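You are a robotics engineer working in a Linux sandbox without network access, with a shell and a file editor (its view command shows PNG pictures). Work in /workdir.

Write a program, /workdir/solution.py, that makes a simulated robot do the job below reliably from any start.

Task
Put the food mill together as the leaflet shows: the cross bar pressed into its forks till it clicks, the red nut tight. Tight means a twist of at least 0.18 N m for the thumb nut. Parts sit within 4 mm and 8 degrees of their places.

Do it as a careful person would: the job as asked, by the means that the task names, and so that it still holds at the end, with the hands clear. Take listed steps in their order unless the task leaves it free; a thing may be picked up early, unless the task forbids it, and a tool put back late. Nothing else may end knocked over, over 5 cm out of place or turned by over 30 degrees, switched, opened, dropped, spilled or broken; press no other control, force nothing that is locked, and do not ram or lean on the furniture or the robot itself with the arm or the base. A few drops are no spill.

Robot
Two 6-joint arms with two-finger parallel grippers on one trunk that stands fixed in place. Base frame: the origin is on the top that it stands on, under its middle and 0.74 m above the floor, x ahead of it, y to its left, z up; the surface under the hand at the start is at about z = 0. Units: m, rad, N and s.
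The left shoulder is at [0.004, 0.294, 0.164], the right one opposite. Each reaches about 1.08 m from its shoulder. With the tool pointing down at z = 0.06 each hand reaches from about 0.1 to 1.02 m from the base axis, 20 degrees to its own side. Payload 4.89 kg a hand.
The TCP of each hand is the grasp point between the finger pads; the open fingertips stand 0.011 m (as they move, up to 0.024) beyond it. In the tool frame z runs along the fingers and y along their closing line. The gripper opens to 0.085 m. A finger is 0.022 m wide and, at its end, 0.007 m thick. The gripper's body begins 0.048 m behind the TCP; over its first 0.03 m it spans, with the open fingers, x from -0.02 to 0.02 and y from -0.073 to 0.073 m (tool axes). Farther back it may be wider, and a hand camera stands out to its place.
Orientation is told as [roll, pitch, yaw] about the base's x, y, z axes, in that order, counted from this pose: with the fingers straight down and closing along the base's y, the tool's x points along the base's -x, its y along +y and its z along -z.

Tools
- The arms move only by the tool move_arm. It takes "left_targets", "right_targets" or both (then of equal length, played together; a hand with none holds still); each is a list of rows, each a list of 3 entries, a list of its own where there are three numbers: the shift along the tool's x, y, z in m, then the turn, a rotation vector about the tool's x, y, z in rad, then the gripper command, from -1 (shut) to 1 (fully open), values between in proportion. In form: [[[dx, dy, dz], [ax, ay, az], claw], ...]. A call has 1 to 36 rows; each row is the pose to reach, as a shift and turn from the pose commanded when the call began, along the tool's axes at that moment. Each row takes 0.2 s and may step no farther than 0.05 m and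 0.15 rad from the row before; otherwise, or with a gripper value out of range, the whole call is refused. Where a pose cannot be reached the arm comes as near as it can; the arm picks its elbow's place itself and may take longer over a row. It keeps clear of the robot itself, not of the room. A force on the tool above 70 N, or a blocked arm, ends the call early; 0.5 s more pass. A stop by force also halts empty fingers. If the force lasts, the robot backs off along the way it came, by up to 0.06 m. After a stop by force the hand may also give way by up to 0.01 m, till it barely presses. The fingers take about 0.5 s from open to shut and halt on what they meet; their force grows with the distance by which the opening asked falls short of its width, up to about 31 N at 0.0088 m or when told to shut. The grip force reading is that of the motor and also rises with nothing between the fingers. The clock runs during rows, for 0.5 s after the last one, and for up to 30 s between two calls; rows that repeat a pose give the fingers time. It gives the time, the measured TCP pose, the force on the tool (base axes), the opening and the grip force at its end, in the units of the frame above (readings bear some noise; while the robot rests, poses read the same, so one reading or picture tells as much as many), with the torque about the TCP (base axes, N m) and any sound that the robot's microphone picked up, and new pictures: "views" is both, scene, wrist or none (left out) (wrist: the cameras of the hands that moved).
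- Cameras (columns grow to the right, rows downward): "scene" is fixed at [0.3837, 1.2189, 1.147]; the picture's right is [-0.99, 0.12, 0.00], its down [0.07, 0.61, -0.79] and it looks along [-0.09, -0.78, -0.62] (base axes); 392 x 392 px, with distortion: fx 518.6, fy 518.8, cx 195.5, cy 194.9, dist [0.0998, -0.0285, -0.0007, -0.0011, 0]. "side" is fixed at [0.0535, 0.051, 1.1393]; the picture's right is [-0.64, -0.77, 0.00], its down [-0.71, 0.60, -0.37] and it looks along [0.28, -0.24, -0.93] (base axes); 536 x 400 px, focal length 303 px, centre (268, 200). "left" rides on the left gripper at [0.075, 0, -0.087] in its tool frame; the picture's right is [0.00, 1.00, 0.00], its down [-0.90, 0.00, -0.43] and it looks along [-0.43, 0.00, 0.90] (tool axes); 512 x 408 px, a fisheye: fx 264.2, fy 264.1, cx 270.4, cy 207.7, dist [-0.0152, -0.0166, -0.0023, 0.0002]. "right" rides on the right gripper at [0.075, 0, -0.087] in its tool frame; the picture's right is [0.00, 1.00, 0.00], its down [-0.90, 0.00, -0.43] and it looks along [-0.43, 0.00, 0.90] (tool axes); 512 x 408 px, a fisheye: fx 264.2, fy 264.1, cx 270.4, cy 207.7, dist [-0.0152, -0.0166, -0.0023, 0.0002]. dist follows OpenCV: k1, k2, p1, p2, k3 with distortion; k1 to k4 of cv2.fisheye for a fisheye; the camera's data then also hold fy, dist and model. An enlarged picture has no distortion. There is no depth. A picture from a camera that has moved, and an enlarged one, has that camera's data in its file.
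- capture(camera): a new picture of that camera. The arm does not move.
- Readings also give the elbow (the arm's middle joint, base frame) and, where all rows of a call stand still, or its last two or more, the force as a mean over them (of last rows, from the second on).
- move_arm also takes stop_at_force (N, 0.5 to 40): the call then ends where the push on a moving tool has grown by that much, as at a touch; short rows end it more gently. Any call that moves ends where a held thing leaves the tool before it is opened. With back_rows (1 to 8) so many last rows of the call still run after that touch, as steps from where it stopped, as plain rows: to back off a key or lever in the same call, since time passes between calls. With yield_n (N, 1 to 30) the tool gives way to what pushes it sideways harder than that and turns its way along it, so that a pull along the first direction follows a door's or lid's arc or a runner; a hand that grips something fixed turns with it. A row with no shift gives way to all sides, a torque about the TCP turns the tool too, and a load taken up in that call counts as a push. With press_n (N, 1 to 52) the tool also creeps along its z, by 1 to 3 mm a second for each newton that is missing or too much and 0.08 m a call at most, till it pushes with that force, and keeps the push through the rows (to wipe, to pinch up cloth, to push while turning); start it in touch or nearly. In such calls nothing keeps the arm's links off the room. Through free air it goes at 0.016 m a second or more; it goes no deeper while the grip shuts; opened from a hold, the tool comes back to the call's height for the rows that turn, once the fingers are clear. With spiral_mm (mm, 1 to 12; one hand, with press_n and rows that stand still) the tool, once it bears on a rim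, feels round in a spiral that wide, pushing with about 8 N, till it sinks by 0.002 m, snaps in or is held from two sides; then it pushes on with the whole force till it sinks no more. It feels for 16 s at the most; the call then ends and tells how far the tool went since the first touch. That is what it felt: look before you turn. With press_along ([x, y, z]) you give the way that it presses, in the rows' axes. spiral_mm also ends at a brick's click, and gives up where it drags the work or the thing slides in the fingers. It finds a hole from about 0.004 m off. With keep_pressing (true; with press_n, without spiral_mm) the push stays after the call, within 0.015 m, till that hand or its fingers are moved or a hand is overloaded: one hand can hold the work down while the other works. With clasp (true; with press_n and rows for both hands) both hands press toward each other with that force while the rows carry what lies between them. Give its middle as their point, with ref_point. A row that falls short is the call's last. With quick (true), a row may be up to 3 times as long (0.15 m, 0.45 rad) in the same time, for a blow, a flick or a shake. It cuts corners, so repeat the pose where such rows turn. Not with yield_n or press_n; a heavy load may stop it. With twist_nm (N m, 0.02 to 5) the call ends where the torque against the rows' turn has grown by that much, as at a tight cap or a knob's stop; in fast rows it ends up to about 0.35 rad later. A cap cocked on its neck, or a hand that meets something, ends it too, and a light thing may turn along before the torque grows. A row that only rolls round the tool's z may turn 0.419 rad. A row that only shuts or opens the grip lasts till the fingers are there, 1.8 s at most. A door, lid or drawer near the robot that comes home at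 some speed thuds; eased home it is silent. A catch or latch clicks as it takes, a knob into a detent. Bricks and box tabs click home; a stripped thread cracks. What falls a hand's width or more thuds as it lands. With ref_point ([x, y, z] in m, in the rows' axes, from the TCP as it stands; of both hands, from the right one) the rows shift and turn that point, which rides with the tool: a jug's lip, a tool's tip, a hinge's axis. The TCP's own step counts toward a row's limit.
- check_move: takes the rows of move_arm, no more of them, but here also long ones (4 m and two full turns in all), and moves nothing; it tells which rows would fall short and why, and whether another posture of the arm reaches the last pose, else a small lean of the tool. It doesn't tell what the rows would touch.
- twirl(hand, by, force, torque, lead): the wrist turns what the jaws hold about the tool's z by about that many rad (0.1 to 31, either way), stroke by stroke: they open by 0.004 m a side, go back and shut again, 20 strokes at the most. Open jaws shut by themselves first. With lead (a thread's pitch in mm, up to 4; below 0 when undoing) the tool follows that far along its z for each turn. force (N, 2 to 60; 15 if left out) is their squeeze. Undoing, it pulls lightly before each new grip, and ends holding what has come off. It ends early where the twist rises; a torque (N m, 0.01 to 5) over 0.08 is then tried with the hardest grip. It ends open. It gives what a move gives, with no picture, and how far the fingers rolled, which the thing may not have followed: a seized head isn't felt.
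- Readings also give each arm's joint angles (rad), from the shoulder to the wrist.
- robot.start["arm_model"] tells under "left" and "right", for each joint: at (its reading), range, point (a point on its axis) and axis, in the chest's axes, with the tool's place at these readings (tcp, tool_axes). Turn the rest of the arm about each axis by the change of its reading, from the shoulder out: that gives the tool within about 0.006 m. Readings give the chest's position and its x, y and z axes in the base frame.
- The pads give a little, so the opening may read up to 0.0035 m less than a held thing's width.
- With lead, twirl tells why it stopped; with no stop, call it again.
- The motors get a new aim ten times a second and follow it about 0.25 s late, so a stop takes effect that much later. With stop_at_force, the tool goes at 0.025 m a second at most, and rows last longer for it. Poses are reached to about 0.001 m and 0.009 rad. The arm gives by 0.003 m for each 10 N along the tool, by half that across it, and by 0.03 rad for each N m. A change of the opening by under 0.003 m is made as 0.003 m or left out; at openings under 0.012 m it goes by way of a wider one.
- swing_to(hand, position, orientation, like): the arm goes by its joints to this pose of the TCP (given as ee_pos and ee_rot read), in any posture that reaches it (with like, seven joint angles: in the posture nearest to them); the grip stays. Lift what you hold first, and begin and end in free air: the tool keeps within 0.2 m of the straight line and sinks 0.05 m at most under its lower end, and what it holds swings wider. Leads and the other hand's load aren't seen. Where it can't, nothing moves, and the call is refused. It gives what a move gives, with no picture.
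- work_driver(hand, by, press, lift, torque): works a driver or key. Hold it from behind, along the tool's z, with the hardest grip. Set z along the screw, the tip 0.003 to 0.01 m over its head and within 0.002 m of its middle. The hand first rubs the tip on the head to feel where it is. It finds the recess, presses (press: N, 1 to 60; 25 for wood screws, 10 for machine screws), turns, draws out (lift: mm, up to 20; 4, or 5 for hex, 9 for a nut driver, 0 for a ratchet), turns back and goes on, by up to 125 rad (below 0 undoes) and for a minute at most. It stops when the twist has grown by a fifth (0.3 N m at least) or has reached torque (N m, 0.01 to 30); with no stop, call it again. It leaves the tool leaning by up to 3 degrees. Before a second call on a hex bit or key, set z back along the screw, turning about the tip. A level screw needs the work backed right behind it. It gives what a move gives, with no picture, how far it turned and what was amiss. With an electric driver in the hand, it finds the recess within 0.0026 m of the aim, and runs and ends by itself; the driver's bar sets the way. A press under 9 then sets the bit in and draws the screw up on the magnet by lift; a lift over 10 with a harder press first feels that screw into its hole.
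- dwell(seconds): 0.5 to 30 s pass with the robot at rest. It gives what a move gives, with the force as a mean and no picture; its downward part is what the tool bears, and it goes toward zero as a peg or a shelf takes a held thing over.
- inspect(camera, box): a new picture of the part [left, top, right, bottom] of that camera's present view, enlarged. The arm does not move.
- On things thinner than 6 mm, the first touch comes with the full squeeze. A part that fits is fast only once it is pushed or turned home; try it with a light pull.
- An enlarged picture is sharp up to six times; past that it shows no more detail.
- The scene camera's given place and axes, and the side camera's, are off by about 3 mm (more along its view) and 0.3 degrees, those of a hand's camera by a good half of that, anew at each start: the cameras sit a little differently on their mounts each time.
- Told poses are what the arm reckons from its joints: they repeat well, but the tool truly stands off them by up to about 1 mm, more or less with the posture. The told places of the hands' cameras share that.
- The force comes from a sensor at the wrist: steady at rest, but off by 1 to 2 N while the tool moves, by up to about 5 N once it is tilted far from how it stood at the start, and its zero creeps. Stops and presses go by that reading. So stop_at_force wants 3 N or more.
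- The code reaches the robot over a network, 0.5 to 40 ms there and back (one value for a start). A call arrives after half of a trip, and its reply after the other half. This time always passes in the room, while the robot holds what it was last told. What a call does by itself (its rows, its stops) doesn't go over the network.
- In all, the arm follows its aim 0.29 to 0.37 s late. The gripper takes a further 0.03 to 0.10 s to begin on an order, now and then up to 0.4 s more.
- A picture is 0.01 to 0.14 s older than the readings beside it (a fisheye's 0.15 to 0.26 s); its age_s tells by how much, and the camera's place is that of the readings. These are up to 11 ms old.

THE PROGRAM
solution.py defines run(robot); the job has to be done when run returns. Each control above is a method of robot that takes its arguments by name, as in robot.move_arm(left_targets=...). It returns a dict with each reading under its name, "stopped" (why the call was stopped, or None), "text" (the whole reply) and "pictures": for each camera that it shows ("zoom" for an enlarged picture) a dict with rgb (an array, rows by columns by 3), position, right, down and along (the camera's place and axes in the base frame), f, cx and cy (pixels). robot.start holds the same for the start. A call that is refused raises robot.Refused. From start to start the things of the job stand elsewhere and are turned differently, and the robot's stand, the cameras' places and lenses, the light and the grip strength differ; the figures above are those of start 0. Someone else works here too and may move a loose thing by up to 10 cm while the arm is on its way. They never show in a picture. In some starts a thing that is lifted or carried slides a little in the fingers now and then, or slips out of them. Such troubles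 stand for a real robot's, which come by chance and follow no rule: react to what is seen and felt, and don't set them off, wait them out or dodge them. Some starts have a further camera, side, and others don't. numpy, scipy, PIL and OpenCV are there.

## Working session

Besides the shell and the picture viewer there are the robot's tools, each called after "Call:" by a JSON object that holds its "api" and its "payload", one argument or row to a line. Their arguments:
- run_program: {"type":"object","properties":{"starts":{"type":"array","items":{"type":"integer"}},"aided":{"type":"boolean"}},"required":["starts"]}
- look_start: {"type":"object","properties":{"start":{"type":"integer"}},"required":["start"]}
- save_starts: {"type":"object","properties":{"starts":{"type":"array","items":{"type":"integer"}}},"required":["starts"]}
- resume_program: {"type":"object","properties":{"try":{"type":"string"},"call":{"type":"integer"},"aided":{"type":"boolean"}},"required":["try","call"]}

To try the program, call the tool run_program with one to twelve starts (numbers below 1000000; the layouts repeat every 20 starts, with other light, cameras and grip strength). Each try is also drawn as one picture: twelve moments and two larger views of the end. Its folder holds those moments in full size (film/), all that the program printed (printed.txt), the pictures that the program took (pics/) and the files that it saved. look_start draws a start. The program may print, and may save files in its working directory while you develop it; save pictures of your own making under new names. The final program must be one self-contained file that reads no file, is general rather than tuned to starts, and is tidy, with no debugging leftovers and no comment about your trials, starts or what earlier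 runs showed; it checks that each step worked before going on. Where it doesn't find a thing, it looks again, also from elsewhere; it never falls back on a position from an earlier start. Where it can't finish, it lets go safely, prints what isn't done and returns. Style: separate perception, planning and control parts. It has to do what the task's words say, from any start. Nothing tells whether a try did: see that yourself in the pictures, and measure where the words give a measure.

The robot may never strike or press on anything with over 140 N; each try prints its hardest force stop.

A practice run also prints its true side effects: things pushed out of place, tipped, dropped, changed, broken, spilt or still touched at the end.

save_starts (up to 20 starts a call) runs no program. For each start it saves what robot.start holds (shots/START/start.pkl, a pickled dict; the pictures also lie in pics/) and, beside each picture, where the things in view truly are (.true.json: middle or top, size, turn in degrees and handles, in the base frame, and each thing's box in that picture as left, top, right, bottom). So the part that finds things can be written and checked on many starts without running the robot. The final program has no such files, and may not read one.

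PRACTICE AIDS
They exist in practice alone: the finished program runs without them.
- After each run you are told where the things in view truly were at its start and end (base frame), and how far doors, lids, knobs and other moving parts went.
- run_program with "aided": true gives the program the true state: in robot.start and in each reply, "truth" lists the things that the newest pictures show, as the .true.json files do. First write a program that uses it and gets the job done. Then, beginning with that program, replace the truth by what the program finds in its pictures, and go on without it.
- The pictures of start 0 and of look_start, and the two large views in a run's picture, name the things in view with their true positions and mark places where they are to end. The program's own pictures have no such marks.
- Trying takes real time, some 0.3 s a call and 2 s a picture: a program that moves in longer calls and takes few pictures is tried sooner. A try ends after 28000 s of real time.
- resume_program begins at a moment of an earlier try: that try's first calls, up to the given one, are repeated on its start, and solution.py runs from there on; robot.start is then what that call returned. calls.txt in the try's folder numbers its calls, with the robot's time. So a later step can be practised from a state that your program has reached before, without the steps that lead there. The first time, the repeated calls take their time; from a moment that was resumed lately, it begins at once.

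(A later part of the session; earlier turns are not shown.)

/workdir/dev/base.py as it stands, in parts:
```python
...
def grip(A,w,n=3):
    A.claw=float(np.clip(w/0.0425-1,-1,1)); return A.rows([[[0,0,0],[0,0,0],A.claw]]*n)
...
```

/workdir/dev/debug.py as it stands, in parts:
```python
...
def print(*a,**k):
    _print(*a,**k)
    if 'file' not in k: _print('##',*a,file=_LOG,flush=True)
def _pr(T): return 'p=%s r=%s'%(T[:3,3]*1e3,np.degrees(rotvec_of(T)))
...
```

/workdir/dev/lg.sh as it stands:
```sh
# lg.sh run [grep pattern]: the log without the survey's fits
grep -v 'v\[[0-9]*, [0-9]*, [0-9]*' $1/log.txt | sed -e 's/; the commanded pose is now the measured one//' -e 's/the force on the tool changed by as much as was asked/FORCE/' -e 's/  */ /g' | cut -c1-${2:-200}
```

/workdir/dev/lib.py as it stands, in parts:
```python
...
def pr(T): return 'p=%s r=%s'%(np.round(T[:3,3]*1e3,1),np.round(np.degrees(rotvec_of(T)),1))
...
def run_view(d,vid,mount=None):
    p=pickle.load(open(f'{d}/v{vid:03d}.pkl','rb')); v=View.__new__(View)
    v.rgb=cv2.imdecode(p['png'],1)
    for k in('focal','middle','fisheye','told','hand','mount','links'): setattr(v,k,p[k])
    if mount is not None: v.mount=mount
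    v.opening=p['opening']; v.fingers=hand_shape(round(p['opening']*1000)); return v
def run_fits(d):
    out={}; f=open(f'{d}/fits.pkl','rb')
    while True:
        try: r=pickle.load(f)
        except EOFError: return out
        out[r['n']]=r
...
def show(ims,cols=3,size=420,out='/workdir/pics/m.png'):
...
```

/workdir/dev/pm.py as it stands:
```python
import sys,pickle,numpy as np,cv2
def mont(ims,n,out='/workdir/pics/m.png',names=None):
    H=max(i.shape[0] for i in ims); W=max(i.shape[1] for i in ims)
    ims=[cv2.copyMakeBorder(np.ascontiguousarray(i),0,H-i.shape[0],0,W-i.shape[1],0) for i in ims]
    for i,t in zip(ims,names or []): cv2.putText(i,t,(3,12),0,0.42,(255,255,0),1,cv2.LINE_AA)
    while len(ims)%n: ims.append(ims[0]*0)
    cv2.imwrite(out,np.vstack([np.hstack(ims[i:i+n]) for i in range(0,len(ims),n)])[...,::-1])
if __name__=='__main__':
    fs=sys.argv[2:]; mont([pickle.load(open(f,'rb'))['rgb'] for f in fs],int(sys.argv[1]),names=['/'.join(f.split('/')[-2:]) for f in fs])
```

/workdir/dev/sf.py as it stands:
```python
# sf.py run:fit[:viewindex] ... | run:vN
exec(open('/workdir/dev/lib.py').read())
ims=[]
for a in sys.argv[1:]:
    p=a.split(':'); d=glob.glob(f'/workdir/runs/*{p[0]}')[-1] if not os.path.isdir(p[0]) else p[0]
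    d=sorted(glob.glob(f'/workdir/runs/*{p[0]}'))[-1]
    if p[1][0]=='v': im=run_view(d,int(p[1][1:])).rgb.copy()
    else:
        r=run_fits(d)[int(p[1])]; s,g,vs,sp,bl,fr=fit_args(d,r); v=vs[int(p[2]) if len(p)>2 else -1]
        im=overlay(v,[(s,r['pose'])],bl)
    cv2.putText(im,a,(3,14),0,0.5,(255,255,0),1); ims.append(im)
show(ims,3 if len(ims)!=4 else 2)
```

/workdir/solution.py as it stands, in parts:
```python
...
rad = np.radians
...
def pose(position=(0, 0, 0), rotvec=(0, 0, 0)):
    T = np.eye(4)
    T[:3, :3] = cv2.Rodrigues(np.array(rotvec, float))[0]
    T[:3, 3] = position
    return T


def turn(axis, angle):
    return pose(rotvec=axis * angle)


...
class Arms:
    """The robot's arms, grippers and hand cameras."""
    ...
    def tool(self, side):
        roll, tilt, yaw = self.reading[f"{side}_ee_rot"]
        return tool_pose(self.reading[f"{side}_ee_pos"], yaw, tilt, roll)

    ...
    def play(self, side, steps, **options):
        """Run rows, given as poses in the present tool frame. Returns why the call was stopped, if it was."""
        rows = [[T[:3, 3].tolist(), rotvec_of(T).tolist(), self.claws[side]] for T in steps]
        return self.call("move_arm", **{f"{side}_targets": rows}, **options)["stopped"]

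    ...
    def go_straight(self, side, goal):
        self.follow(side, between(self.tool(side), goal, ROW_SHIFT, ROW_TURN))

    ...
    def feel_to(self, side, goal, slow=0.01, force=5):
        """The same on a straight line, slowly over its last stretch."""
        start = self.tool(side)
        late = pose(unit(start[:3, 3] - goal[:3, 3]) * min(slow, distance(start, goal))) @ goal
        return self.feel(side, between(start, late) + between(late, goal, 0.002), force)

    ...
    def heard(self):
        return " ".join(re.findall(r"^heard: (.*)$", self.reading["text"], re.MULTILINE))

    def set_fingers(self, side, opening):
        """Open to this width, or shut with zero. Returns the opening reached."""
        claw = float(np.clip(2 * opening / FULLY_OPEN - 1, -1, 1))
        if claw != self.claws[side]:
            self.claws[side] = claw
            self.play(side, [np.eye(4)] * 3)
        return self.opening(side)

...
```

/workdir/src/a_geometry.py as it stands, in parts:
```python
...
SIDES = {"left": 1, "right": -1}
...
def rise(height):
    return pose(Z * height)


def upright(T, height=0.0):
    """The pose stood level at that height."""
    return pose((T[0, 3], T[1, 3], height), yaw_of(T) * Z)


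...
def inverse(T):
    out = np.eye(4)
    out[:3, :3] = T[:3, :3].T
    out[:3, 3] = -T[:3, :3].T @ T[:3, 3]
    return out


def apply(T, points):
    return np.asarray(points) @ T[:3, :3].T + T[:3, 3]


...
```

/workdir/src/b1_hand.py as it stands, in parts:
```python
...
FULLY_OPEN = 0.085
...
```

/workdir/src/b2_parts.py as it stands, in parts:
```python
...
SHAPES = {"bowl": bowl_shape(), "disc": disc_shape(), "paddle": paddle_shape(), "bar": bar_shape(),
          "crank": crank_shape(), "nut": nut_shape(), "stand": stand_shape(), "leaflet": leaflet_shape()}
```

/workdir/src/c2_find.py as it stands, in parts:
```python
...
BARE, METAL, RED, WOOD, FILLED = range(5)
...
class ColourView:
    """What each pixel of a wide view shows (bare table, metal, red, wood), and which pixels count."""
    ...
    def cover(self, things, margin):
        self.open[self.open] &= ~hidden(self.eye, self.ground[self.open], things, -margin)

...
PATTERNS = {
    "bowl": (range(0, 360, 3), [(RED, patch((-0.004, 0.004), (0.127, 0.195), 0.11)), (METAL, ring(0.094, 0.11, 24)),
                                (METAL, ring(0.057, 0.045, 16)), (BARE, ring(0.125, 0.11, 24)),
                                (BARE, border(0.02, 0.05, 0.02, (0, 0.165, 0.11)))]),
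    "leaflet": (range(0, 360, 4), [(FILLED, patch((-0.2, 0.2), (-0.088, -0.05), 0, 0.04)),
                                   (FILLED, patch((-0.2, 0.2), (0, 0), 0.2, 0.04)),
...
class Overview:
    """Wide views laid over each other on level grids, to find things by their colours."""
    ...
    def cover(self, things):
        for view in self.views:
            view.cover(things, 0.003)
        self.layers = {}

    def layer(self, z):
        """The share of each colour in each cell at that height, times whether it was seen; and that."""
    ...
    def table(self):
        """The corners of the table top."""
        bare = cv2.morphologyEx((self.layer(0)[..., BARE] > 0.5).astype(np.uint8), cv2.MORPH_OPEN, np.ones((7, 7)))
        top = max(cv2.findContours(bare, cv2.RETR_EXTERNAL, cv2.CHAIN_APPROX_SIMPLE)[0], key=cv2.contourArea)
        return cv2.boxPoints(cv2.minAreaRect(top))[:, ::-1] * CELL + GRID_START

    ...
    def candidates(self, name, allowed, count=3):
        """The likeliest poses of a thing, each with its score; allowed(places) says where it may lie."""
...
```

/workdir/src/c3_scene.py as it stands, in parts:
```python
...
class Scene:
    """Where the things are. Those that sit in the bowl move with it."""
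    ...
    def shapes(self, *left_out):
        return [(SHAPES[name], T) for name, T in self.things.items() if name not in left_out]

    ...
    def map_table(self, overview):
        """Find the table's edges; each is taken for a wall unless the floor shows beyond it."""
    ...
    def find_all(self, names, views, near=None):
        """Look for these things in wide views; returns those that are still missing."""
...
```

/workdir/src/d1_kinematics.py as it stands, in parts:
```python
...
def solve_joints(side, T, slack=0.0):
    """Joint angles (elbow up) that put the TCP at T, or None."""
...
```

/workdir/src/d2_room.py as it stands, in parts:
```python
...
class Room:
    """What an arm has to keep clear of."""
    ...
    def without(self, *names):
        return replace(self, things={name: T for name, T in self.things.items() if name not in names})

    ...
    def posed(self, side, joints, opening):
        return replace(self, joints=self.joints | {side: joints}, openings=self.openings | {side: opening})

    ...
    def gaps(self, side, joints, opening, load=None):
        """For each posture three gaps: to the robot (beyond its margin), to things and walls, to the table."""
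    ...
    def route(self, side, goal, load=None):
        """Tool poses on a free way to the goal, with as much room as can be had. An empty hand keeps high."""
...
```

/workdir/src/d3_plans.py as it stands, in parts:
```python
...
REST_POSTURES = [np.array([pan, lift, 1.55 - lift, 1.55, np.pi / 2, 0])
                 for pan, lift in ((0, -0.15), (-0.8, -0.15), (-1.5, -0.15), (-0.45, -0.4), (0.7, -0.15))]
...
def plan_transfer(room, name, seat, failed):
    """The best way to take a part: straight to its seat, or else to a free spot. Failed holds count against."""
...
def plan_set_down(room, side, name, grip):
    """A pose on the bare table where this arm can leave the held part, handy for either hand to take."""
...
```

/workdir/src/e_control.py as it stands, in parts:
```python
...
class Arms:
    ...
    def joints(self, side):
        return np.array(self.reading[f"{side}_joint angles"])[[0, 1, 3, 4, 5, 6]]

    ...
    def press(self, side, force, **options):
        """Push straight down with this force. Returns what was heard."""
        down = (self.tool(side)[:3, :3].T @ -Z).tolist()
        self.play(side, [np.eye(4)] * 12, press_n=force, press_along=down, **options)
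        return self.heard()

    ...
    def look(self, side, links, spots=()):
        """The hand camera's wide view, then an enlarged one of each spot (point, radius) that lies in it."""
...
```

```bash
cd /workdir; sh dev/lg.sh runs/024_start52 | awk '/> mount bar/{p=1} /> click_bar/{p=0} p' | awk '/> survey/{s=1} /plan bar/{s=0} !s' | grep -v 'fit[0-9]* stand' | tail -32 | cut -c1-190; echo; sh dev/lg.sh runs/024_start57 | awk '/c112/{p=1} p' | head -5 | cut -c1-220
cat > dev/t13.py <<'E'
# table and walls from the first survey of runs
exec(open('/workdir/dev/lib.py').read())
for d in sys.argv[1:]:
    n=len(next(iter(run_fits(d).values()))['views'])
    vs=[run_view(d,k) for k in range(n)]
    s=Scene(); ov=Overview([ColourView(v) for v in vs]); s.map_table(ov)
    print(d[-8:],n,s.table.round(2).tolist(),s.walls.round(2).tolist())
E
OMP_NUM_THREADS=1 python dev/t13.py runs/024_start{45,47,49,51,52,55,57}
```

```text
c90 t201 move r n5 p=[283.2 167.7 290.5] F=[ 1.6 0.2 -1.6] open=0.0 
 plan bar right direct True rest [-0.8 -0.1] tilt -12 grip [-33.3 0. 28.1] 0.3s
> take bar
c108 t263 move l n13 p=[453.4 633.7 349. ] F=[-0.1 -0.7 0.2] open=85.3 
c109 t265 move r n3 p=[ 329.6 -339.7 420. ] F=[ 1.3 -0.4 -0.8] open=34.4 
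c110 t270 move r n22 p=[264. 92.6 121.6] F=[ 0.4 -0.7 -0.2] open=34.4 
c111 t271 move r n3 p=[236.6 107.4 106.8] F=[ 0.5 1. -0.4] open=34.4 
 fit72 bar v[36, 37] sup 0.99 n1028 p=[266.6 147.5 1.3] r=[-0. 0. 52.3] | d p=[0.5 1.2 1.3] r=[0. 0. 0.]
c114 t273 move r n3 p=[236.7 107.4 106.9] F=[ 0.6 0.8 -0.3] open=34.4 
c115 t276 move r n8 {'stop_at_force': 5} p=[241.8 115.2 63.9] F=[ 0.3 0.1 -0.8] open=34.4 
 fit73 bar v[38, 39] sup 0.99 n1080 p=[266.7 147.5 1.1] r=[ 0. -0.1 52.3] | d p=[ 0. -0.2 1.1] r=[ 0. -0.1 -0. ]
c118 t278 move r n3 p=[241.6 116. 63.7] F=[ 0. 0.2 -0.6] open=34.4 
c119 t281 move r n8 {'stop_at_force': 5} p=[246. 120.7 29.2] F=[-0.3 0. -0.2] open=34.4 
c120 t282 move r n3 p=[245.9 120.6 29.2] F=[-0.3 0. 0. ] open=20.0 
c121 t284 move r n3 p=[245.8 120.9 54.1] F=[ 0.8 0.2 -1.1] open=20.0 
> insert
> aim
c122 t291 move r n19 p=[393.7 260.6 207.2] F=[-0.2 0.3 -1.4] open=20.0 
 fit74 bar v[40, 41] sup 0.73 n761 p=[425.6 269. 177.7] r=[-0.4 2.5 12.4] | d p=[-0.2 1.5 0.1] r=[-0. 2.6 -0.1]
 fit75 bar v[40, 41] sup 0.76 n1054 p=[427.1 269.6 176.7] r=[ 0.1 2.4 12.4] | d p=[-1.5 1.5 1.5] r=[-0.5 2.5 0. ]
 fit76 bowl v[40] sup 0.79 n335 p=[417. 225.1 0.4] r=[ -0.1 0.1 -167.8] | d p=[-2. -0.3 0.5] r=[0. 0. 0.1]
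 fit77 paddle v[40, 42] sup 0.73 n720 p=[416.5 225.5 47.3] r=[ 0.6 0.1 131.8] | d p=[1.2 0.2 0.3] r=[ 0.3 -0.1 1.3]
c126 t294 move r n4 p=[384.9 216.1 191.9] F=[ 0.4 0.4 -1.2] open=20.0 
c127 t299 move r n26 {'stop_at_force': 4} p=[383.7 217.3 154.3] F=[-1.2 -0.2 -1.3] open=20.0 stopped in row 21 (right hand): FORCE; the commanded pose now lies on the row's line, as far alon
c128 t308 move r n12 {'press_n': 8, 'spiral_mm': 3} p=[384. 216.4 144.6] F=[-0.1 0.1 0.4] open=20.0 the right tool went since the first touch: [0.0008, -0.0005, -0.0015] | stopped in row 12 
c129 t310 move r n3 p=[383.9 216.5 144.5] F=[-0.3 0.8 -0.1] open=34.0 
c130 t311 move r n5 p=[364.1 211.2 222.3] F=[ 0.8 0.4 -0.2] open=34.0 
> sits bar right
 fit78 bowl v[43] sup 0.80 n322 p=[418.2 226.2 0.6] r=[ -0.1 0.1 -166.6] | d p=[-1.4 -0.8 0.2] r=[-0. 0. 1.1]
 fit79 bar v[43, 44] sup 0.89 n1008 p=[416.2 226.5 117.9] r=[-0.1 0.2 13.6] | d p=[-0.4 1.6 -0.1] r=[-0.1 0.2 1.3]
 fit80 bar v[43, 44] sup 0.89 n1009 p=[416.4 226.7 117.7] r=[ 0.3 0.2 13.5] | d p=[-0.2 1.6 -0.3] r=[0.3 0.2 1.3]
## Done: fit the cross bar.

c112 t242 move r n4 p=[ 432.7 -185. 190.1] F=[ 0.3 -0.2 -1.3] open=20.0 
c113 t248 move r n27 {'stop_at_force': 4} p=[ 432.9 -184.2 147.5] F=[ 0.2 -0.3 -0.7] open=20.0 stopped in row 26 (right hand): FORCE; the commanded pose now lies on the row's line, as far along as the
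c114 t265 move r n12 {'press_n': 8, 'spiral_mm': 3} p=[ 429.1 -187.2 146.8] F=[-4.8 -6.4 8.7] open=20.0 the right tool went since the first touch: [-0.0037, -0.0027, -0.0002]
c115 t266 move r n4 p=[ 429.5 -185.4 187.8] F=[ 0. 0. -1.7] open=0.0 stopped in row 4 (right hand): the held thing left the tool
## Trying again: the right arm didn't get through: stopped in row 4 (right hand): the held thing left the tool.
_start45 6 [[-0.11, -0.68], [-0.11, 0.72], [0.79, 0.72], [0.79, -0.68]] [[-1.0, -0.0, 0.0, 0.79], [0.0, 1.0, 0.0, 0.68]]
_start47 6 [[0.83, -0.64], [-0.07, -0.63], [-0.06, 0.77], [0.84, 0.76]] [[0.01, 1.0, 0.0, 0.64], [-1.0, 0.01, 0.0, 0.83]]
_start49 6 [[0.83, -0.88], [-0.07, -0.88], [-0.06, 0.52], [0.83, 0.51]] [[0.0, 1.0, 0.0, 0.88], [-1.0, 0.0, 0.0, 0.83]]
_start51 6 [[-0.06, -0.58], [-0.06, 0.82], [0.83, 0.82], [0.83, -0.58]] [[-1.0, -0.0, 0.0, 0.83], [0.0, 1.0, 0.0, 0.58]]
_start52 6 [[-0.06, -0.58], [-0.06, 0.82], [0.83, 0.82], [0.83, -0.58]] [[-1.0, -0.0, 0.0, 0.83], [0.0, 1.0, 0.0, 0.58]]
_start55 6 [[-0.15, -0.83], [-0.15, 0.57], [0.73, 0.57], [0.73, -0.83]] [[-1.0, -0.0, 0.0, 0.73], [0.0, 1.0, 0.0, 0.83]]
_start57 6 [[-0.06, -0.88], [-0.07, 0.52], [0.84, 0.52], [0.84, -0.88]] [[-1.0, -0.0, 0.0, 0.84], [-0.0, 1.0, 0.0, 0.88]]
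```

```bash
cd /workdir; grep -h '^c128' runs/024_start52/log.txt | cut -c150-500; cat >> dev/lib.py <<'E'
def first_scene(d):
    n=len(next(iter(run_fits(d).values()))['views'])
    vs=[run_view(d,k) for k in range(n)]
    s=Scene(); miss=s.find_all(list(PATTERNS),vs); return s,vs,miss
E
cat > dev/t14.py <<'E'
exec(open('/workdir/dev/lib.py').read())
for d in sys.argv[1:]:
    s,vs,miss=first_scene(d); print(d,miss)
    for n,T in s.things.items(): print('  ',n,pr(T))
    room=Room(dict(s.things),s.walls,{k:REST_POSTURES[0] for k in SIDES},{k:FULLY_OPEN for k in SIDES})
    for side in SIDES: print(side,[room.gaps(side,q,FULLY_OPEN)[0].round(3).tolist() for q in REST_POSTURES])
E
OMP_NUM_THREADS=1 python dev/t14.py runs/024_start{47,49,55}
```

```text
0008, -0.0005, -0.0015] | stopped in row 12 (right hand): it sank and bears again, or is held from two sides; the commanded pose is now the measured one
runs/024_start47 []
   bowl p=[205.2 124.6   0.4] r=[ -0.    0.1 -92.5]
   leaflet p=[675.3  92.2   0. ] r=[  0.   0. -88.]
   stand p=[ 483.3 -153.3    0.1] r=[ 0.  -0.   0.9]
   crank p=[526.3 340.5  -0.2] r=[ -0.    0.  174.6]
   bar p=[299.1 359.3   1.1] r=[ -0.    0.  178.1]
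   disc p=[ 312.3 -121.3    0.2] r=[-0.1 -0.   0.2]
   paddle p=[ 470.3 -292.3   -1.1] r=[-0.  -0.1 55.3]
   nut p=[ 213.8 -256.1    0.1] r=[-0.   0.   0.4]
left [[0.137, 0.014, 0.104], [0.205, 0.015, 0.104], [0.246, 0.093, 0.104], [0.103, -0.005, 0.104], [0.171, 0.472, 0.104]]
right [[0.137, 0.164, 0.104], [0.205, -0.068, 0.104], [0.246, -0.271, 0.104], [0.103, 0.066, 0.104], [0.171, 0.132, 0.104]]
runs/024_start49 []
   bowl p=[ 427.2 -199.1   -0.3] r=[ 0.   0.  -3.4]
   leaflet p=[ 678.3 -264.8    0. ] r=[  0.   0. -88.]
   stand p=[ 483.1 -401.9   -0.4] r=[ 0.  -0.   0.4]
   crank p=[ 209.4 -201.2    0.1] r=[ -0.    0.  -26.8]
   bar p=[158.3 113.8   0. ] r=[ -0.1   0.  121. ]
   disc p=[ 185.4 -534.7   -0. ] r=[-0.1  0.  -1.4]
   paddle p=[ 70.1 394.6  -1.3] r=[ 0.4 13.  82.5]
   nut p=[ 437.6 -594.3    0.1] r=[ 0.  -0.  -0.3]
left [[0.137, -0.001, 0.104], [0.205, -0.008, 0.104], [0.246, -0.003, 0.104], [0.103, -0.004, 0.104], [0.171, 0.01, 0.104]]
right [[0.137, 0.175, 0.104], [0.205, 0.177, 0.104], [0.246, -0.026, 0.104], [0.103, 0.312, 0.104], [0.171, 0.377, 0.104]]
runs/024_start55 []
   bowl p=[ 340.8 -160.6    1. ] r=[-0.  0. -6.]
   leaflet p=[ 604.6 -171.9    0. ] r=[ -0.  -0. -92.]
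   stand p=[ 391.6 -369.9   -0.1] r=[-0.  -0.1 87. ]
   crank p=[119.  117.8  -1. ] r=[   0.     0.  -170.9]
   bar p=[133.4 222.5   3. ] r=[  0.1   0.  165.1]
   disc p=[  96.3 -280.1    0.6] r=[-0.1  0.  -0.1]
   paddle p=[ 390.1 -471.2   -0.9] r=[  0.    0.  132.6]
   nut p=[ 260.9 -385.2    0.2] r=[-0.   0.  -0.3]
left [[0.137, 0.091, 0.104], [0.205, 0.091, 0.104], [0.246, 0.429, 0.104], [0.103, 0.091, 0.104], [0.171, 0.371, 0.104]]
right [[0.137, 0.076, 0.104], [0.205, 0.036, 0.104], [0.246, -0.079, 0.104], [0.103, 0.048, 0.104], [0.171, 0.325, 0.104]]
```

```bash
cd /workdir; grep 'fit.* paddle' runs/024_start49/log.txt | head -6 | cut -c1-120; cat > dev/t15.py <<'E'
exec(open('/workdir/dev/lib.py').read())
d='runs/024_start55'
s,vs,miss=first_scene(d)
room=Room(dict(s.things),s.walls,{k:REST_POSTURES[0] for k in SIDES},{k:FULLY_OPEN for k in SIDES})
p=plan_transfer(room,'disc',upright(s.things['bowl'],0.044),[])
print(p.side,p.direct,pr(p.grip.pose))
hold=rise(0.025)@s.things['disc']@p.grip.pose
r2=room.without('disc').posed(p.side,solve_joints(p.side,hold),0.01)
load=apply(inverse(p.grip.pose),SHAPES['disc'].cloud)
T=plan_set_down(r2,p.side,'disc',p.grip); g=rise(0.035)@T@p.grip.pose
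print(pr(T),r2.joints[p.side],solve_joints(p.side,g),r2.gaps(p.side,np.array([r2.joints[p.side],solve_joints(p.side,g)]),0.01,load))
try: print(len(r2.route(p.side,g,load)))
except Trouble as e: print(e)
d='runs/024_start49'
s,vs,miss=first_scene(d)
ov=Overview([ColourView(v) for v in vs]); ov.cover(s.shapes('paddle','nut'))
print([(round(a,2),pr(T)) for a,T in ov.candidates('paddle',s.on_table,6)])
L=ov.layer(0.015); im=(np.dstack([L[...,RED]+0.5*L[...,METAL],0.5*L[...,METAL],0.5*L[...,METAL]+0.3*L[...,BARE]]).clip(0,1)*255).astype(np.uint8)
show([im[::-1,::-1][:,120:],vs[4].rgb,vs[5].rgb])
E
OMP_NUM_THREADS=1 python dev/t15.py
```

```text
  fit23 paddle v[0, 1, 2, 3, 4, 5] sup 0.39 n589 p=[ 66.2 393.8   0.1] r=[-0.   0.  91.2] | d p=[ 4.3 -5.2  0.1] r=[0.  
  fit24 paddle v[0, 1, 2, 3, 4, 5] sup 0.56 n625 p=[ 70.1 394.6  -1.3] r=[ 0.4 13.  82.5] | d p=[ 5.1 -9.2 -1.3] r=[ 8.7
  fit25 paddle v[0, 1, 2, 3, 4, 5] sup 0.67 n573 p=[  70.1 -396.9   -0.4] r=[  0.    0.  169.2] | d p=[-6.9 -5.1 -0.4] r
  fit26 paddle v[0, 1, 2, 3, 4, 5] sup 0.71 n597 p=[  67.7 -404.   -14. ] r=[  0.5   0.3 170.4] | d p=[ -6.1   2.3 -14. 
  fit27 paddle v[0, 1, 2, 3, 4, 5] sup 0.63 n1587 p=[ 449.1 -544.6   -0.6] r=[ 0.   0.1 93.6] | d p=[ 5.7 -4.5 -0.6] r=[
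  fit28 paddle v[0, 1, 2, 3, 4, 5] sup 0.66 n1609 p=[ 450.5 -549.6   -5.8] r=[-0.9  3.7 94.2] | d p=[ 1.1 -6.9 -5.8] r=[
right False p=[ 3.4 12.7 28.8] r=[  79.5 -103.6   41.4]
p=[ 580. -550.    0.] r=[  0.   0. 150.] [ 0.9257  0.0848  2.4178  1.5771  1.8814 -0.2259] [-0.939   0.3571  2.2547  2.3967  0.6275  1.3072] [[0.0362 0.032  0.0255]
 [0.161  0.0323 0.035 ]]
59
[(np.float64(0.7), 'p=[ 61.  389.5   0. ] r=[ 0.  0. 90.]'), (np.float64(0.58), 'p=[  62.2 -400.5    0. ] r=[  0.   0. 168.]'), (np.float64(0.58), 'p=[ 443.5 -549.2    0. ] r=[ 0.  0. 78.]'), (np.float64(0.58), 'p=[ 85.3 410.2   0. ] r=[ 0.  0. 42.]'), (np.float64(0.53), 'p=[  92.5 -404.     0. ] r=[ 0.  0. 60.]'), (np.float64(0.49), 'p=[ -75.  -705.2    0. ] r=[ 0.  0. 54.]')]
```

View /workdir/pics/m.png

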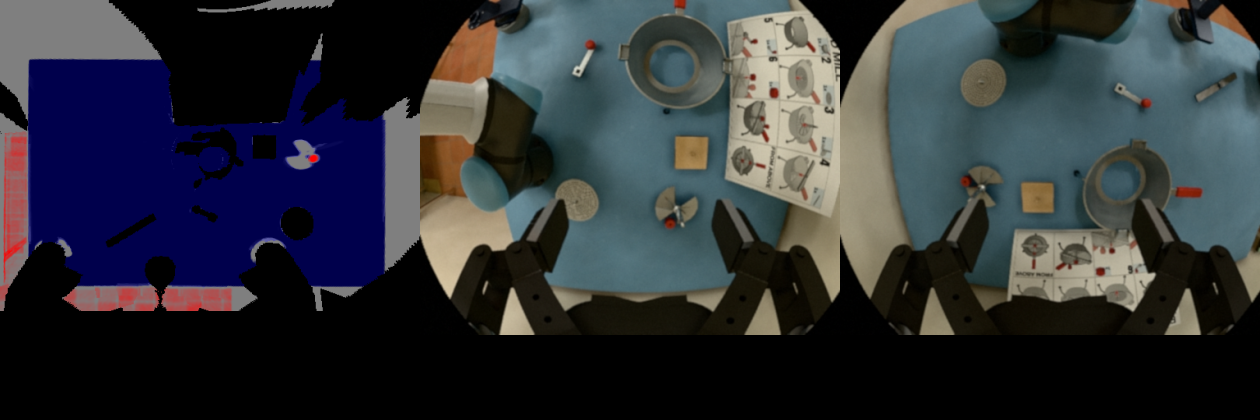

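```bash
cd /workdir; for d in runs/02[34]_start*; do echo "$d: $(grep 'heard' $d/log.txt | sed -E "s/^(c[0-9]+) t[0-9]+ move . n[0-9]+ *(\{[^}]*\})?.*heard: ([a-z, ]*).*/\1\2 \3;/" | tr '\n' ' ')"; done; for r in 023_start4{4,6,8} 023_start50 024_start5{3,4,8,9}; do sh dev/lg.sh runs/$r | awk '/> click_bar/{p=1} /Done: click/{p=0} p' | grep -E 'press_n|FORCE' | sed -E 's/^c[0-9]+ t[0-9]+ move . n[0-9]+ //; s/stopped.*//; s/p=\[ ?[^ ]+ [^ ]+ /z=/; s/\{.[a-z_]*.: //' | tr '\n' ' '; echo; done; sed -n 125,132p runs/024_start52/calls.txt | cut -c1-250
```

```text
runs/023_start44: c49 thud ; c146{'press_n': 35} snap; 
runs/023_start46: c120{'press_n': 20} snap; 
runs/023_start48: c113{'press_n': 20} snap; 
runs/023_start50: c117{'press_n': 35} snap; 
runs/024_start45: c194{'press_n': 20} snap; 
runs/024_start47: 
runs/024_start49: 
runs/024_start51: c115{'press_n': 20} snap; 
runs/024_start52: c89 thud ; 
runs/024_start53: c155{'press_n': 35} snap; 
runs/024_start54: c140{'press_n': 35} snap; 
runs/024_start55: 
runs/024_start56: c115 thud ; c183{'press_n': 20} snap; 
runs/024_start57: 
runs/024_start58: c130{'press_n': 35} snap; 
runs/024_start59: c111{'press_n': 20} snap; 
5} z=151. ] F=[-0.5 0.1 1.3] open=29.5  20} z=150.7] F=[-2.7 -3. 19.3] open=30.4  35} z=148.9] F=[-4. -5.7 33.6] open=33.1 heard: snap 
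5} z=151. ] F=[-0.3 -1. 1.5] open=30.5  20} z=149.8] F=[-2.7 0.5 20.9] open=27.5 heard: snap 
5} z=151. ] F=[-0.4 -0.4 1.1] open=30.4  20} z=149.9] F=[-1. 3.7 19.1] open=27.6 heard: snap 
5} z=151.2] F=[ 0.1 -0.3 0.8] open=30.4  20} z=150.9] F=[-4.5 -3.5 19.7] open=30.8  35} z=149.6] F=[-7.4 -6.2 35.2] open=29.2 heard: snap 
5} z=151. ] F=[0.4 0.9 1.2] open=30.5  20} z=150.9] F=[-2.1 -0.3 20.1] open=28.0  35} z=149.8] F=[-7.7 -5.1 34.6] open=28.5 heard: snap 
5} z=151.1] F=[ 0. -1. 1.3] open=30.1  20} z=150.6] F=[-0.9 -3.6 20.6] open=30.7  35} z=150. ] F=[-3.2 -6.5 36.3] open=28.5 heard: snap 
5} z=150.9] F=[ 0.2 -0.1 1.6] open=30.4  20} z=150.7] F=[-1.7 -0.2 20.3] open=28.3  35} z=149.9] F=[-3.7 -2.5 35. ] open=29.3 heard: snap 
5} z=151.3] F=[-0.1 -0.3 1. ] open=30.4  20} z=150.1] F=[-3.1 -6.5 20.8] open=28.1 heard: snap 
125 290.8 s inspect
126 293.8 s move_arm
127 298.6 s move_arm
128 308.2 s move_arm
129 309.6 s move_arm
130 311.3 s move_arm
131 311.3 s capture
132 311.3 s inspect
```

```bash
cd /workdir; cat > dev/exp.sh <<'E'
cd /workdir; cat src/[a-f]*.py dev/debug.py dev/$1.py > solution.py; python -m py_compile solution.py
E
cat > dev/x_pull.py <<'E'

def run(robot):
    a=Arms(robot); s='left'
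    T=a.tool(s); print(_pr(T))
    # the hand stands over the shaft with the fingers along the bar: turn a quarter, move along the bar
    G=T@turn(Z,rad(90)); G[2,3]=0.22
    G=G@pose((-0.035,0,0))
    a.set_fingers(s,0.034); a.go_straight(s,G); a.go_straight(s,G)
    H=G.copy(); H[2,3]=0.1435; print(a.feel_to(s,H)); print(a.set_fingers(s,0))
    for k in range(6):
        a.play(s,[pose((0,0,-0.002))]*4); print(a.tool(s)[2,3].round(4),a.reading[s+'_ft_force'],a.heard())
E
sh dev/exp.sh x_pull
```

```text
(no output)
```

Call:
{"api": "resume_program", "payload": {
  "try": "runs/024_start52",
  "call": 143
}}

```text
start 52: the program ran to its end; ended at 360 s after 11 calls; force stops 0; side effects: fm bar is still touched; picture: runs/025_start52/film.png
truly, at the start (base frame, m): food mill bowl middle [0.425, 0.18, 0.064], turned -167.0 degrees; sieve disc middle [0.246, -0.094, 0.014], turned -74.0 degrees; paddle middle [0.356, -0.27, 0.056], turned 49.0 degrees; mill crank middle [0.233, 0.371, 0.02], turned -33.0 degrees; cross bar middle [0.185, 0.148, 0.005], turned -105.0 degrees; thumb nut middle [0.525, -0.259, 0.008], turned 133.0 degrees; leaflet middle [0.688, 0.089, 0.133], turned -87.0 degrees; paddle stand middle [0.485, -0.1, 0.016], turned -90.0 degrees
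truly, at the end (base frame, m): food mill bowl middle [0.426, 0.181, 0.064], turned -167.0 degrees; sieve disc middle [0.416, 0.224, 0.058], turned -3.0 degrees; paddle middle [0.416, 0.224, 0.103], turned 131.0 degrees; mill crank middle [0.233, 0.371, 0.02], turned -33.0 degrees; cross bar middle [0.415, 0.224, 0.133], turned -167.0 degrees; thumb nut middle [0.525, -0.259, 0.008], turned 133.0 degrees; leaflet middle [0.688, 0.089, 0.133], turned -87.0 degrees; paddle stand middle [0.485, -0.1, 0.016], turned -90.0 degrees
p=[414.3 224.9 209.3] r=[-141.4  111.3   -0.4]
True
0.02
0.1447 [-0.3, 0.0, -0.6] 
0.1465 [-0.3, 0.0, -0.3] 
0.1489 [0.2, -0.2, -0.4] 
0.1506 [0.1, 0.1, -0.4] 
0.1525 [-0.4, 0.0, -0.6] 
0.1547 [0.0, 0.3, -1.1]
```

```bash
cd /workdir; cat > dev/x_pull.py <<'E'

def run(robot):
    a=Arms(robot); s='left'
    T=a.tool(s); print(_pr(T))
    G=T@turn(Z,rad(90)); G[2,3]=0.22
    if solve_joints(s,G) is None: G=G@turn(Z,rad(180))
    G=G@pose((-0.035,0,0))
    a.set_fingers(s,0.034); a.go_straight(s,G); a.go_straight(s,G)
    H=G.copy(); H[2,3]=0.1435; print(a.feel_to(s,H)); print(a.set_fingers(s,0))
    for k in range(3):
        a.play(s,[pose((0,0,-0.002))]*4); print(a.tool(s)[2,3].round(4),a.reading[s+'_ft_force'],a.heard())
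    print(a.feel_to(s,rise(-0.002)@H,0.02,4),a.tool(s)[2,3].round(4),a.heard())
    for f in (8,20,35):
        print(f,a.press(s,f),a.tool(s)[2,3].round(4))
    a.set_fingers(s,0.034)
E
sh dev/exp.sh x_pull
```

```text
(no output)
```

Call:
{"api": "resume_program", "payload": {
  "try": "runs/024_start52",
  "call": 143
}}

```text
start 52: the program ran to its end; ended at 369 s after 13 calls; force stops 0; side effects: none; picture: runs/026_start52/film.png
truly, at the start (base frame, m): food mill bowl middle [0.425, 0.18, 0.064], turned -167.0 degrees; sieve disc middle [0.246, -0.094, 0.014], turned -74.0 degrees; paddle middle [0.356, -0.27, 0.056], turned 49.0 degrees; mill crank middle [0.233, 0.371, 0.02], turned -33.0 degrees; cross bar middle [0.185, 0.148, 0.005], turned -105.0 degrees; thumb nut middle [0.525, -0.259, 0.008], turned 133.0 degrees; leaflet middle [0.688, 0.089, 0.133], turned -87.0 degrees; paddle stand middle [0.485, -0.1, 0.016], turned -90.0 degrees
truly, at the end (base frame, m): food mill bowl middle [0.427, 0.182, 0.064], turned -166.0 degrees; sieve disc middle [0.416, 0.224, 0.058], turned -3.0 degrees; paddle middle [0.416, 0.224, 0.103], turned 132.0 degrees; mill crank middle [0.233, 0.371, 0.02], turned -33.0 degrees; cross bar middle [0.416, 0.225, 0.121], turned -166.0 degrees; thumb nut middle [0.525, -0.259, 0.008], turned 133.0 degrees; leaflet middle [0.688, 0.089, 0.133], turned -87.0 degrees; paddle stand middle [0.485, -0.1, 0.016], turned -90.0 degrees
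p=[414.3 224.9 209.3] r=[-141.4  111.3   -0.4]
True
0.02
0.1447 [-0.3, 0.0, -0.6] 
0.1465 [-0.3, 0.0, -0.3] 
0.1489 [0.2, -0.2, -0.4] 
False 0.1429 
8  0.1429
20  0.1428
35  0.142
```

Call:
{"api": "resume_program", "payload": {
  "try": "runs/024_start51",
  "call": 116
}}

```text
start 51: the program ran to its end; ended at 285 s after 13 calls; force stops 0; side effects: none; picture: runs/027_start51/film.png
truly, at the start (base frame, m): food mill bowl middle [0.418, 0.163, 0.064], turned -12.0 degrees; sieve disc middle [0.251, -0.245, 0.014], turned 8.0 degrees; paddle middle [0.458, -0.25, 0.056], turned -15.0 degrees; mill crank middle [0.24, 0.382, 0.02], turned 107.0 degrees; cross bar middle [0.167, 0.086, 0.005], turned -134.0 degrees; thumb nut middle [0.365, -0.057, 0.008], turned -83.0 degrees; paddle stand middle [0.436, -0.152, 0.016], turned -103.0 degrees; leaflet middle [0.692, 0.133, 0.133], turned -86.0 degrees
truly, at the end (base frame, m): food mill bowl middle [0.416, 0.162, 0.064], turned -11.0 degrees; sieve disc middle [0.408, 0.119, 0.058], turned 56.0 degrees; paddle middle [0.408, 0.119, 0.103], turned 34.0 degrees; mill crank middle [0.24, 0.382, 0.02], turned 107.0 degrees; cross bar middle [0.407, 0.118, 0.121], turned -11.0 degrees; thumb nut middle [0.365, -0.057, 0.008], turned -83.0 degrees; paddle stand middle [0.436, -0.152, 0.016], turned -103.0 degrees; leaflet middle [0.692, 0.133, 0.133], turned -86.0 degrees
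p=[409.3 120.  222.2] r=[-138.7 -114.6    0.1]
True
0.0201
0.1435 [-0.2, 0.6, -4.9] 
0.1454 [-0.2, 0.3, -5.8] 
0.1471 [-0.5, 0.2, -6.3] 
False 0.1447 
8  0.1432
20  0.1431
35  0.1338
```

```bash
cd /workdir; grep 'fit.* bar v\[[0-9]*, [0-9]*\]' runs/024_start52/log.txt | cut -c1-110; python dev/sf.py 024_start52:v27 024_start52:v39 024_start52:v46 024_start52:v26 024_start52:v38 024_start51:v39
```

```text
  fit51 bar v[26, 27] sup 0.98 n942 p=[184.1 149.8   0.9] r=[ 0.  -0.  74.7] | d p=[0.5 1.9 0.9] r=[ 0.  -0.  
  fit52 bar v[28, 29] sup 0.99 n963 p=[183.6 149.5   0.7] r=[ 0.  -0.  74.7] | d p=[-0.4  0.4  0.7] r=[ 0.  -0
  fit72 bar v[36, 37] sup 0.99 n1028 p=[266.6 147.5   1.3] r=[-0.   0.  52.3] | d p=[0.5 1.2 1.3] r=[0. 0. 0.]
  fit73 bar v[38, 39] sup 0.99 n1080 p=[266.7 147.5   1.1] r=[ 0.  -0.1 52.3] | d p=[ 0.  -0.2  1.1] r=[ 0.  -
  fit74 bar v[40, 41] sup 0.73 n761 p=[425.6 269.  177.7] r=[-0.4  2.5 12.4] | d p=[-0.2  1.5  0.1] r=[-0.   2
  fit75 bar v[40, 41] sup 0.76 n1054 p=[427.1 269.6 176.7] r=[ 0.1  2.4 12.4] | d p=[-1.5  1.5  1.5] r=[-0.5  
  fit79 bar v[43, 44] sup 0.89 n1008 p=[416.2 226.5 117.9] r=[-0.1  0.2 13.6] | d p=[-0.4  1.6 -0.1] r=[-0.1  
  fit80 bar v[43, 44] sup 0.89 n1009 p=[416.4 226.7 117.7] r=[ 0.3  0.2 13.5] | d p=[-0.2  1.6 -0.3] r=[0.3 0.
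  fit82 bar v[45, 46] sup 0.95 n834 p=[414.4 224.6 117.8] r=[-0.4  0.3 13.6] | d p=[ 0.5 -0.9 -0. ] r=[-0.3  0
  fit83 bar v[45, 46] sup 0.95 n840 p=[414.4 223.7 119.3] r=[-1.5  0.8 13.9] | d p=[ 0.3 -1.8  1.5] r=[-1.3  0
```

View /workdir/pics/m.png

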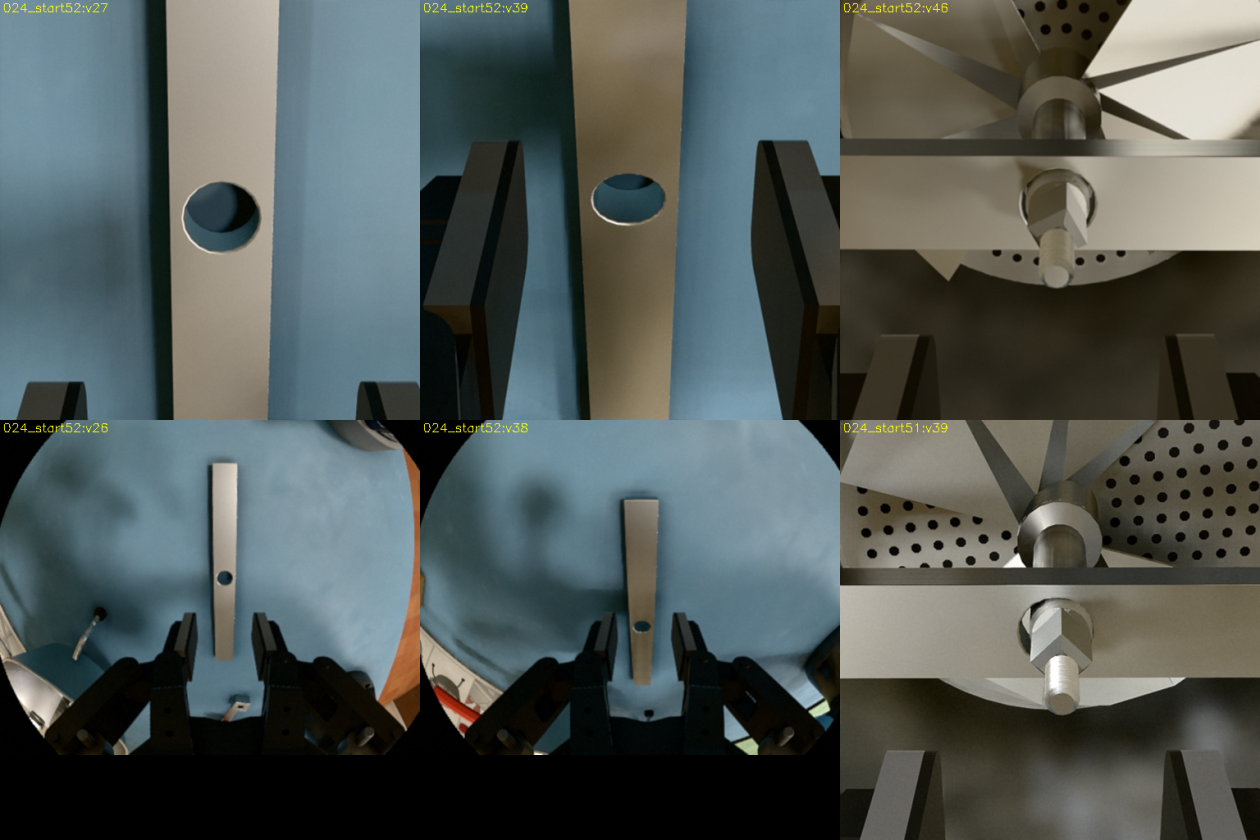

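```bash
cd /workdir; cat > dev/x_pull.py <<'E'

def run(robot):
    a=Arms(robot); s='left'
    T=a.tool(s)
    r=robot.capture(camera='left')
    for t in r.get('truth',[]):
        if t['name'] in('cross bar','paddle'): print(t)
    G=T@turn(Z,rad(90)); G[2,3]=0.22
    if solve_joints(s,G) is None: G=G@turn(Z,rad(180))
    G=G@pose((-0.035,0,0))
    a.set_fingers(s,0.034); a.go_straight(s,G); a.go_straight(s,G)
    H=G.copy(); H[2,3]=0.1435; print(a.feel_to(s,H)); print(a.set_fingers(s,0))
    a.go_straight(s,rise(0.03)@a.tool(s))
    a.look(s,[],[(a.tool(s)[:3,3]-0.02*Z,0.06)])
    print(a.feel_to(s,rise(-0.002)@H,0.03,4),a.tool(s)[2,3].round(4),a.heard())
    for f in (8,20,35):
        print(f,a.press(s,f),a.tool(s)[2,3].round(4))
    a.set_fingers(s,0.034)
E
sh dev/exp.sh x_pull
```

```text
(no output)
```

Call:
{"api": "resume_program", "payload": {
  "try": "runs/024_start52",
  "call": 143,
  "aided": true
}}

```text
start 52: the program ran to its end; ended at 368 s after 14 calls; force stops 0; side effects: none; picture: runs/028_start52/film.png
truly, at the start (base frame, m): food mill bowl middle [0.425, 0.18, 0.064], turned -167.0 degrees; sieve disc middle [0.246, -0.094, 0.014], turned -74.0 degrees; paddle middle [0.356, -0.27, 0.056], turned 49.0 degrees; mill crank middle [0.233, 0.371, 0.02], turned -33.0 degrees; cross bar middle [0.185, 0.148, 0.005], turned -105.0 degrees; thumb nut middle [0.525, -0.259, 0.008], turned 133.0 degrees; leaflet middle [0.688, 0.089, 0.133], turned -87.0 degrees; paddle stand middle [0.485, -0.1, 0.016], turned -90.0 degrees
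truly, at the end (base frame, m): food mill bowl middle [0.426, 0.182, 0.064], turned -166.0 degrees; sieve disc middle [0.416, 0.225, 0.058], turned -3.0 degrees; paddle middle [0.416, 0.224, 0.103], turned 131.0 degrees; mill crank middle [0.233, 0.371, 0.02], turned -33.0 degrees; cross bar middle [0.416, 0.225, 0.121], turned -166.0 degrees; thumb nut middle [0.525, -0.259, 0.008], turned 133.0 degrees; leaflet middle [0.688, 0.089, 0.133], turned -87.0 degrees; paddle stand middle [0.485, -0.1, 0.016], turned -90.0 degrees
{'name': 'paddle', 'centre': [0.416, 0.223, 0.103], 'size': [0.112, 0.11, 0.112], 'yaw': 131.0, 'tilt': 0, 'foot_top_z': [0.047, 0.159]}
{'name': 'cross bar', 'centre': [0.416, 0.224, 0.121], 'size': [0.207, 0.02, 0.01], 'yaw': -167.0, 'tilt': 180, 'foot_top_z': [0.116, 0.126]}
True
0.02
False 0.1442 
8  0.1442
20  0.1441
35  0.1441
```

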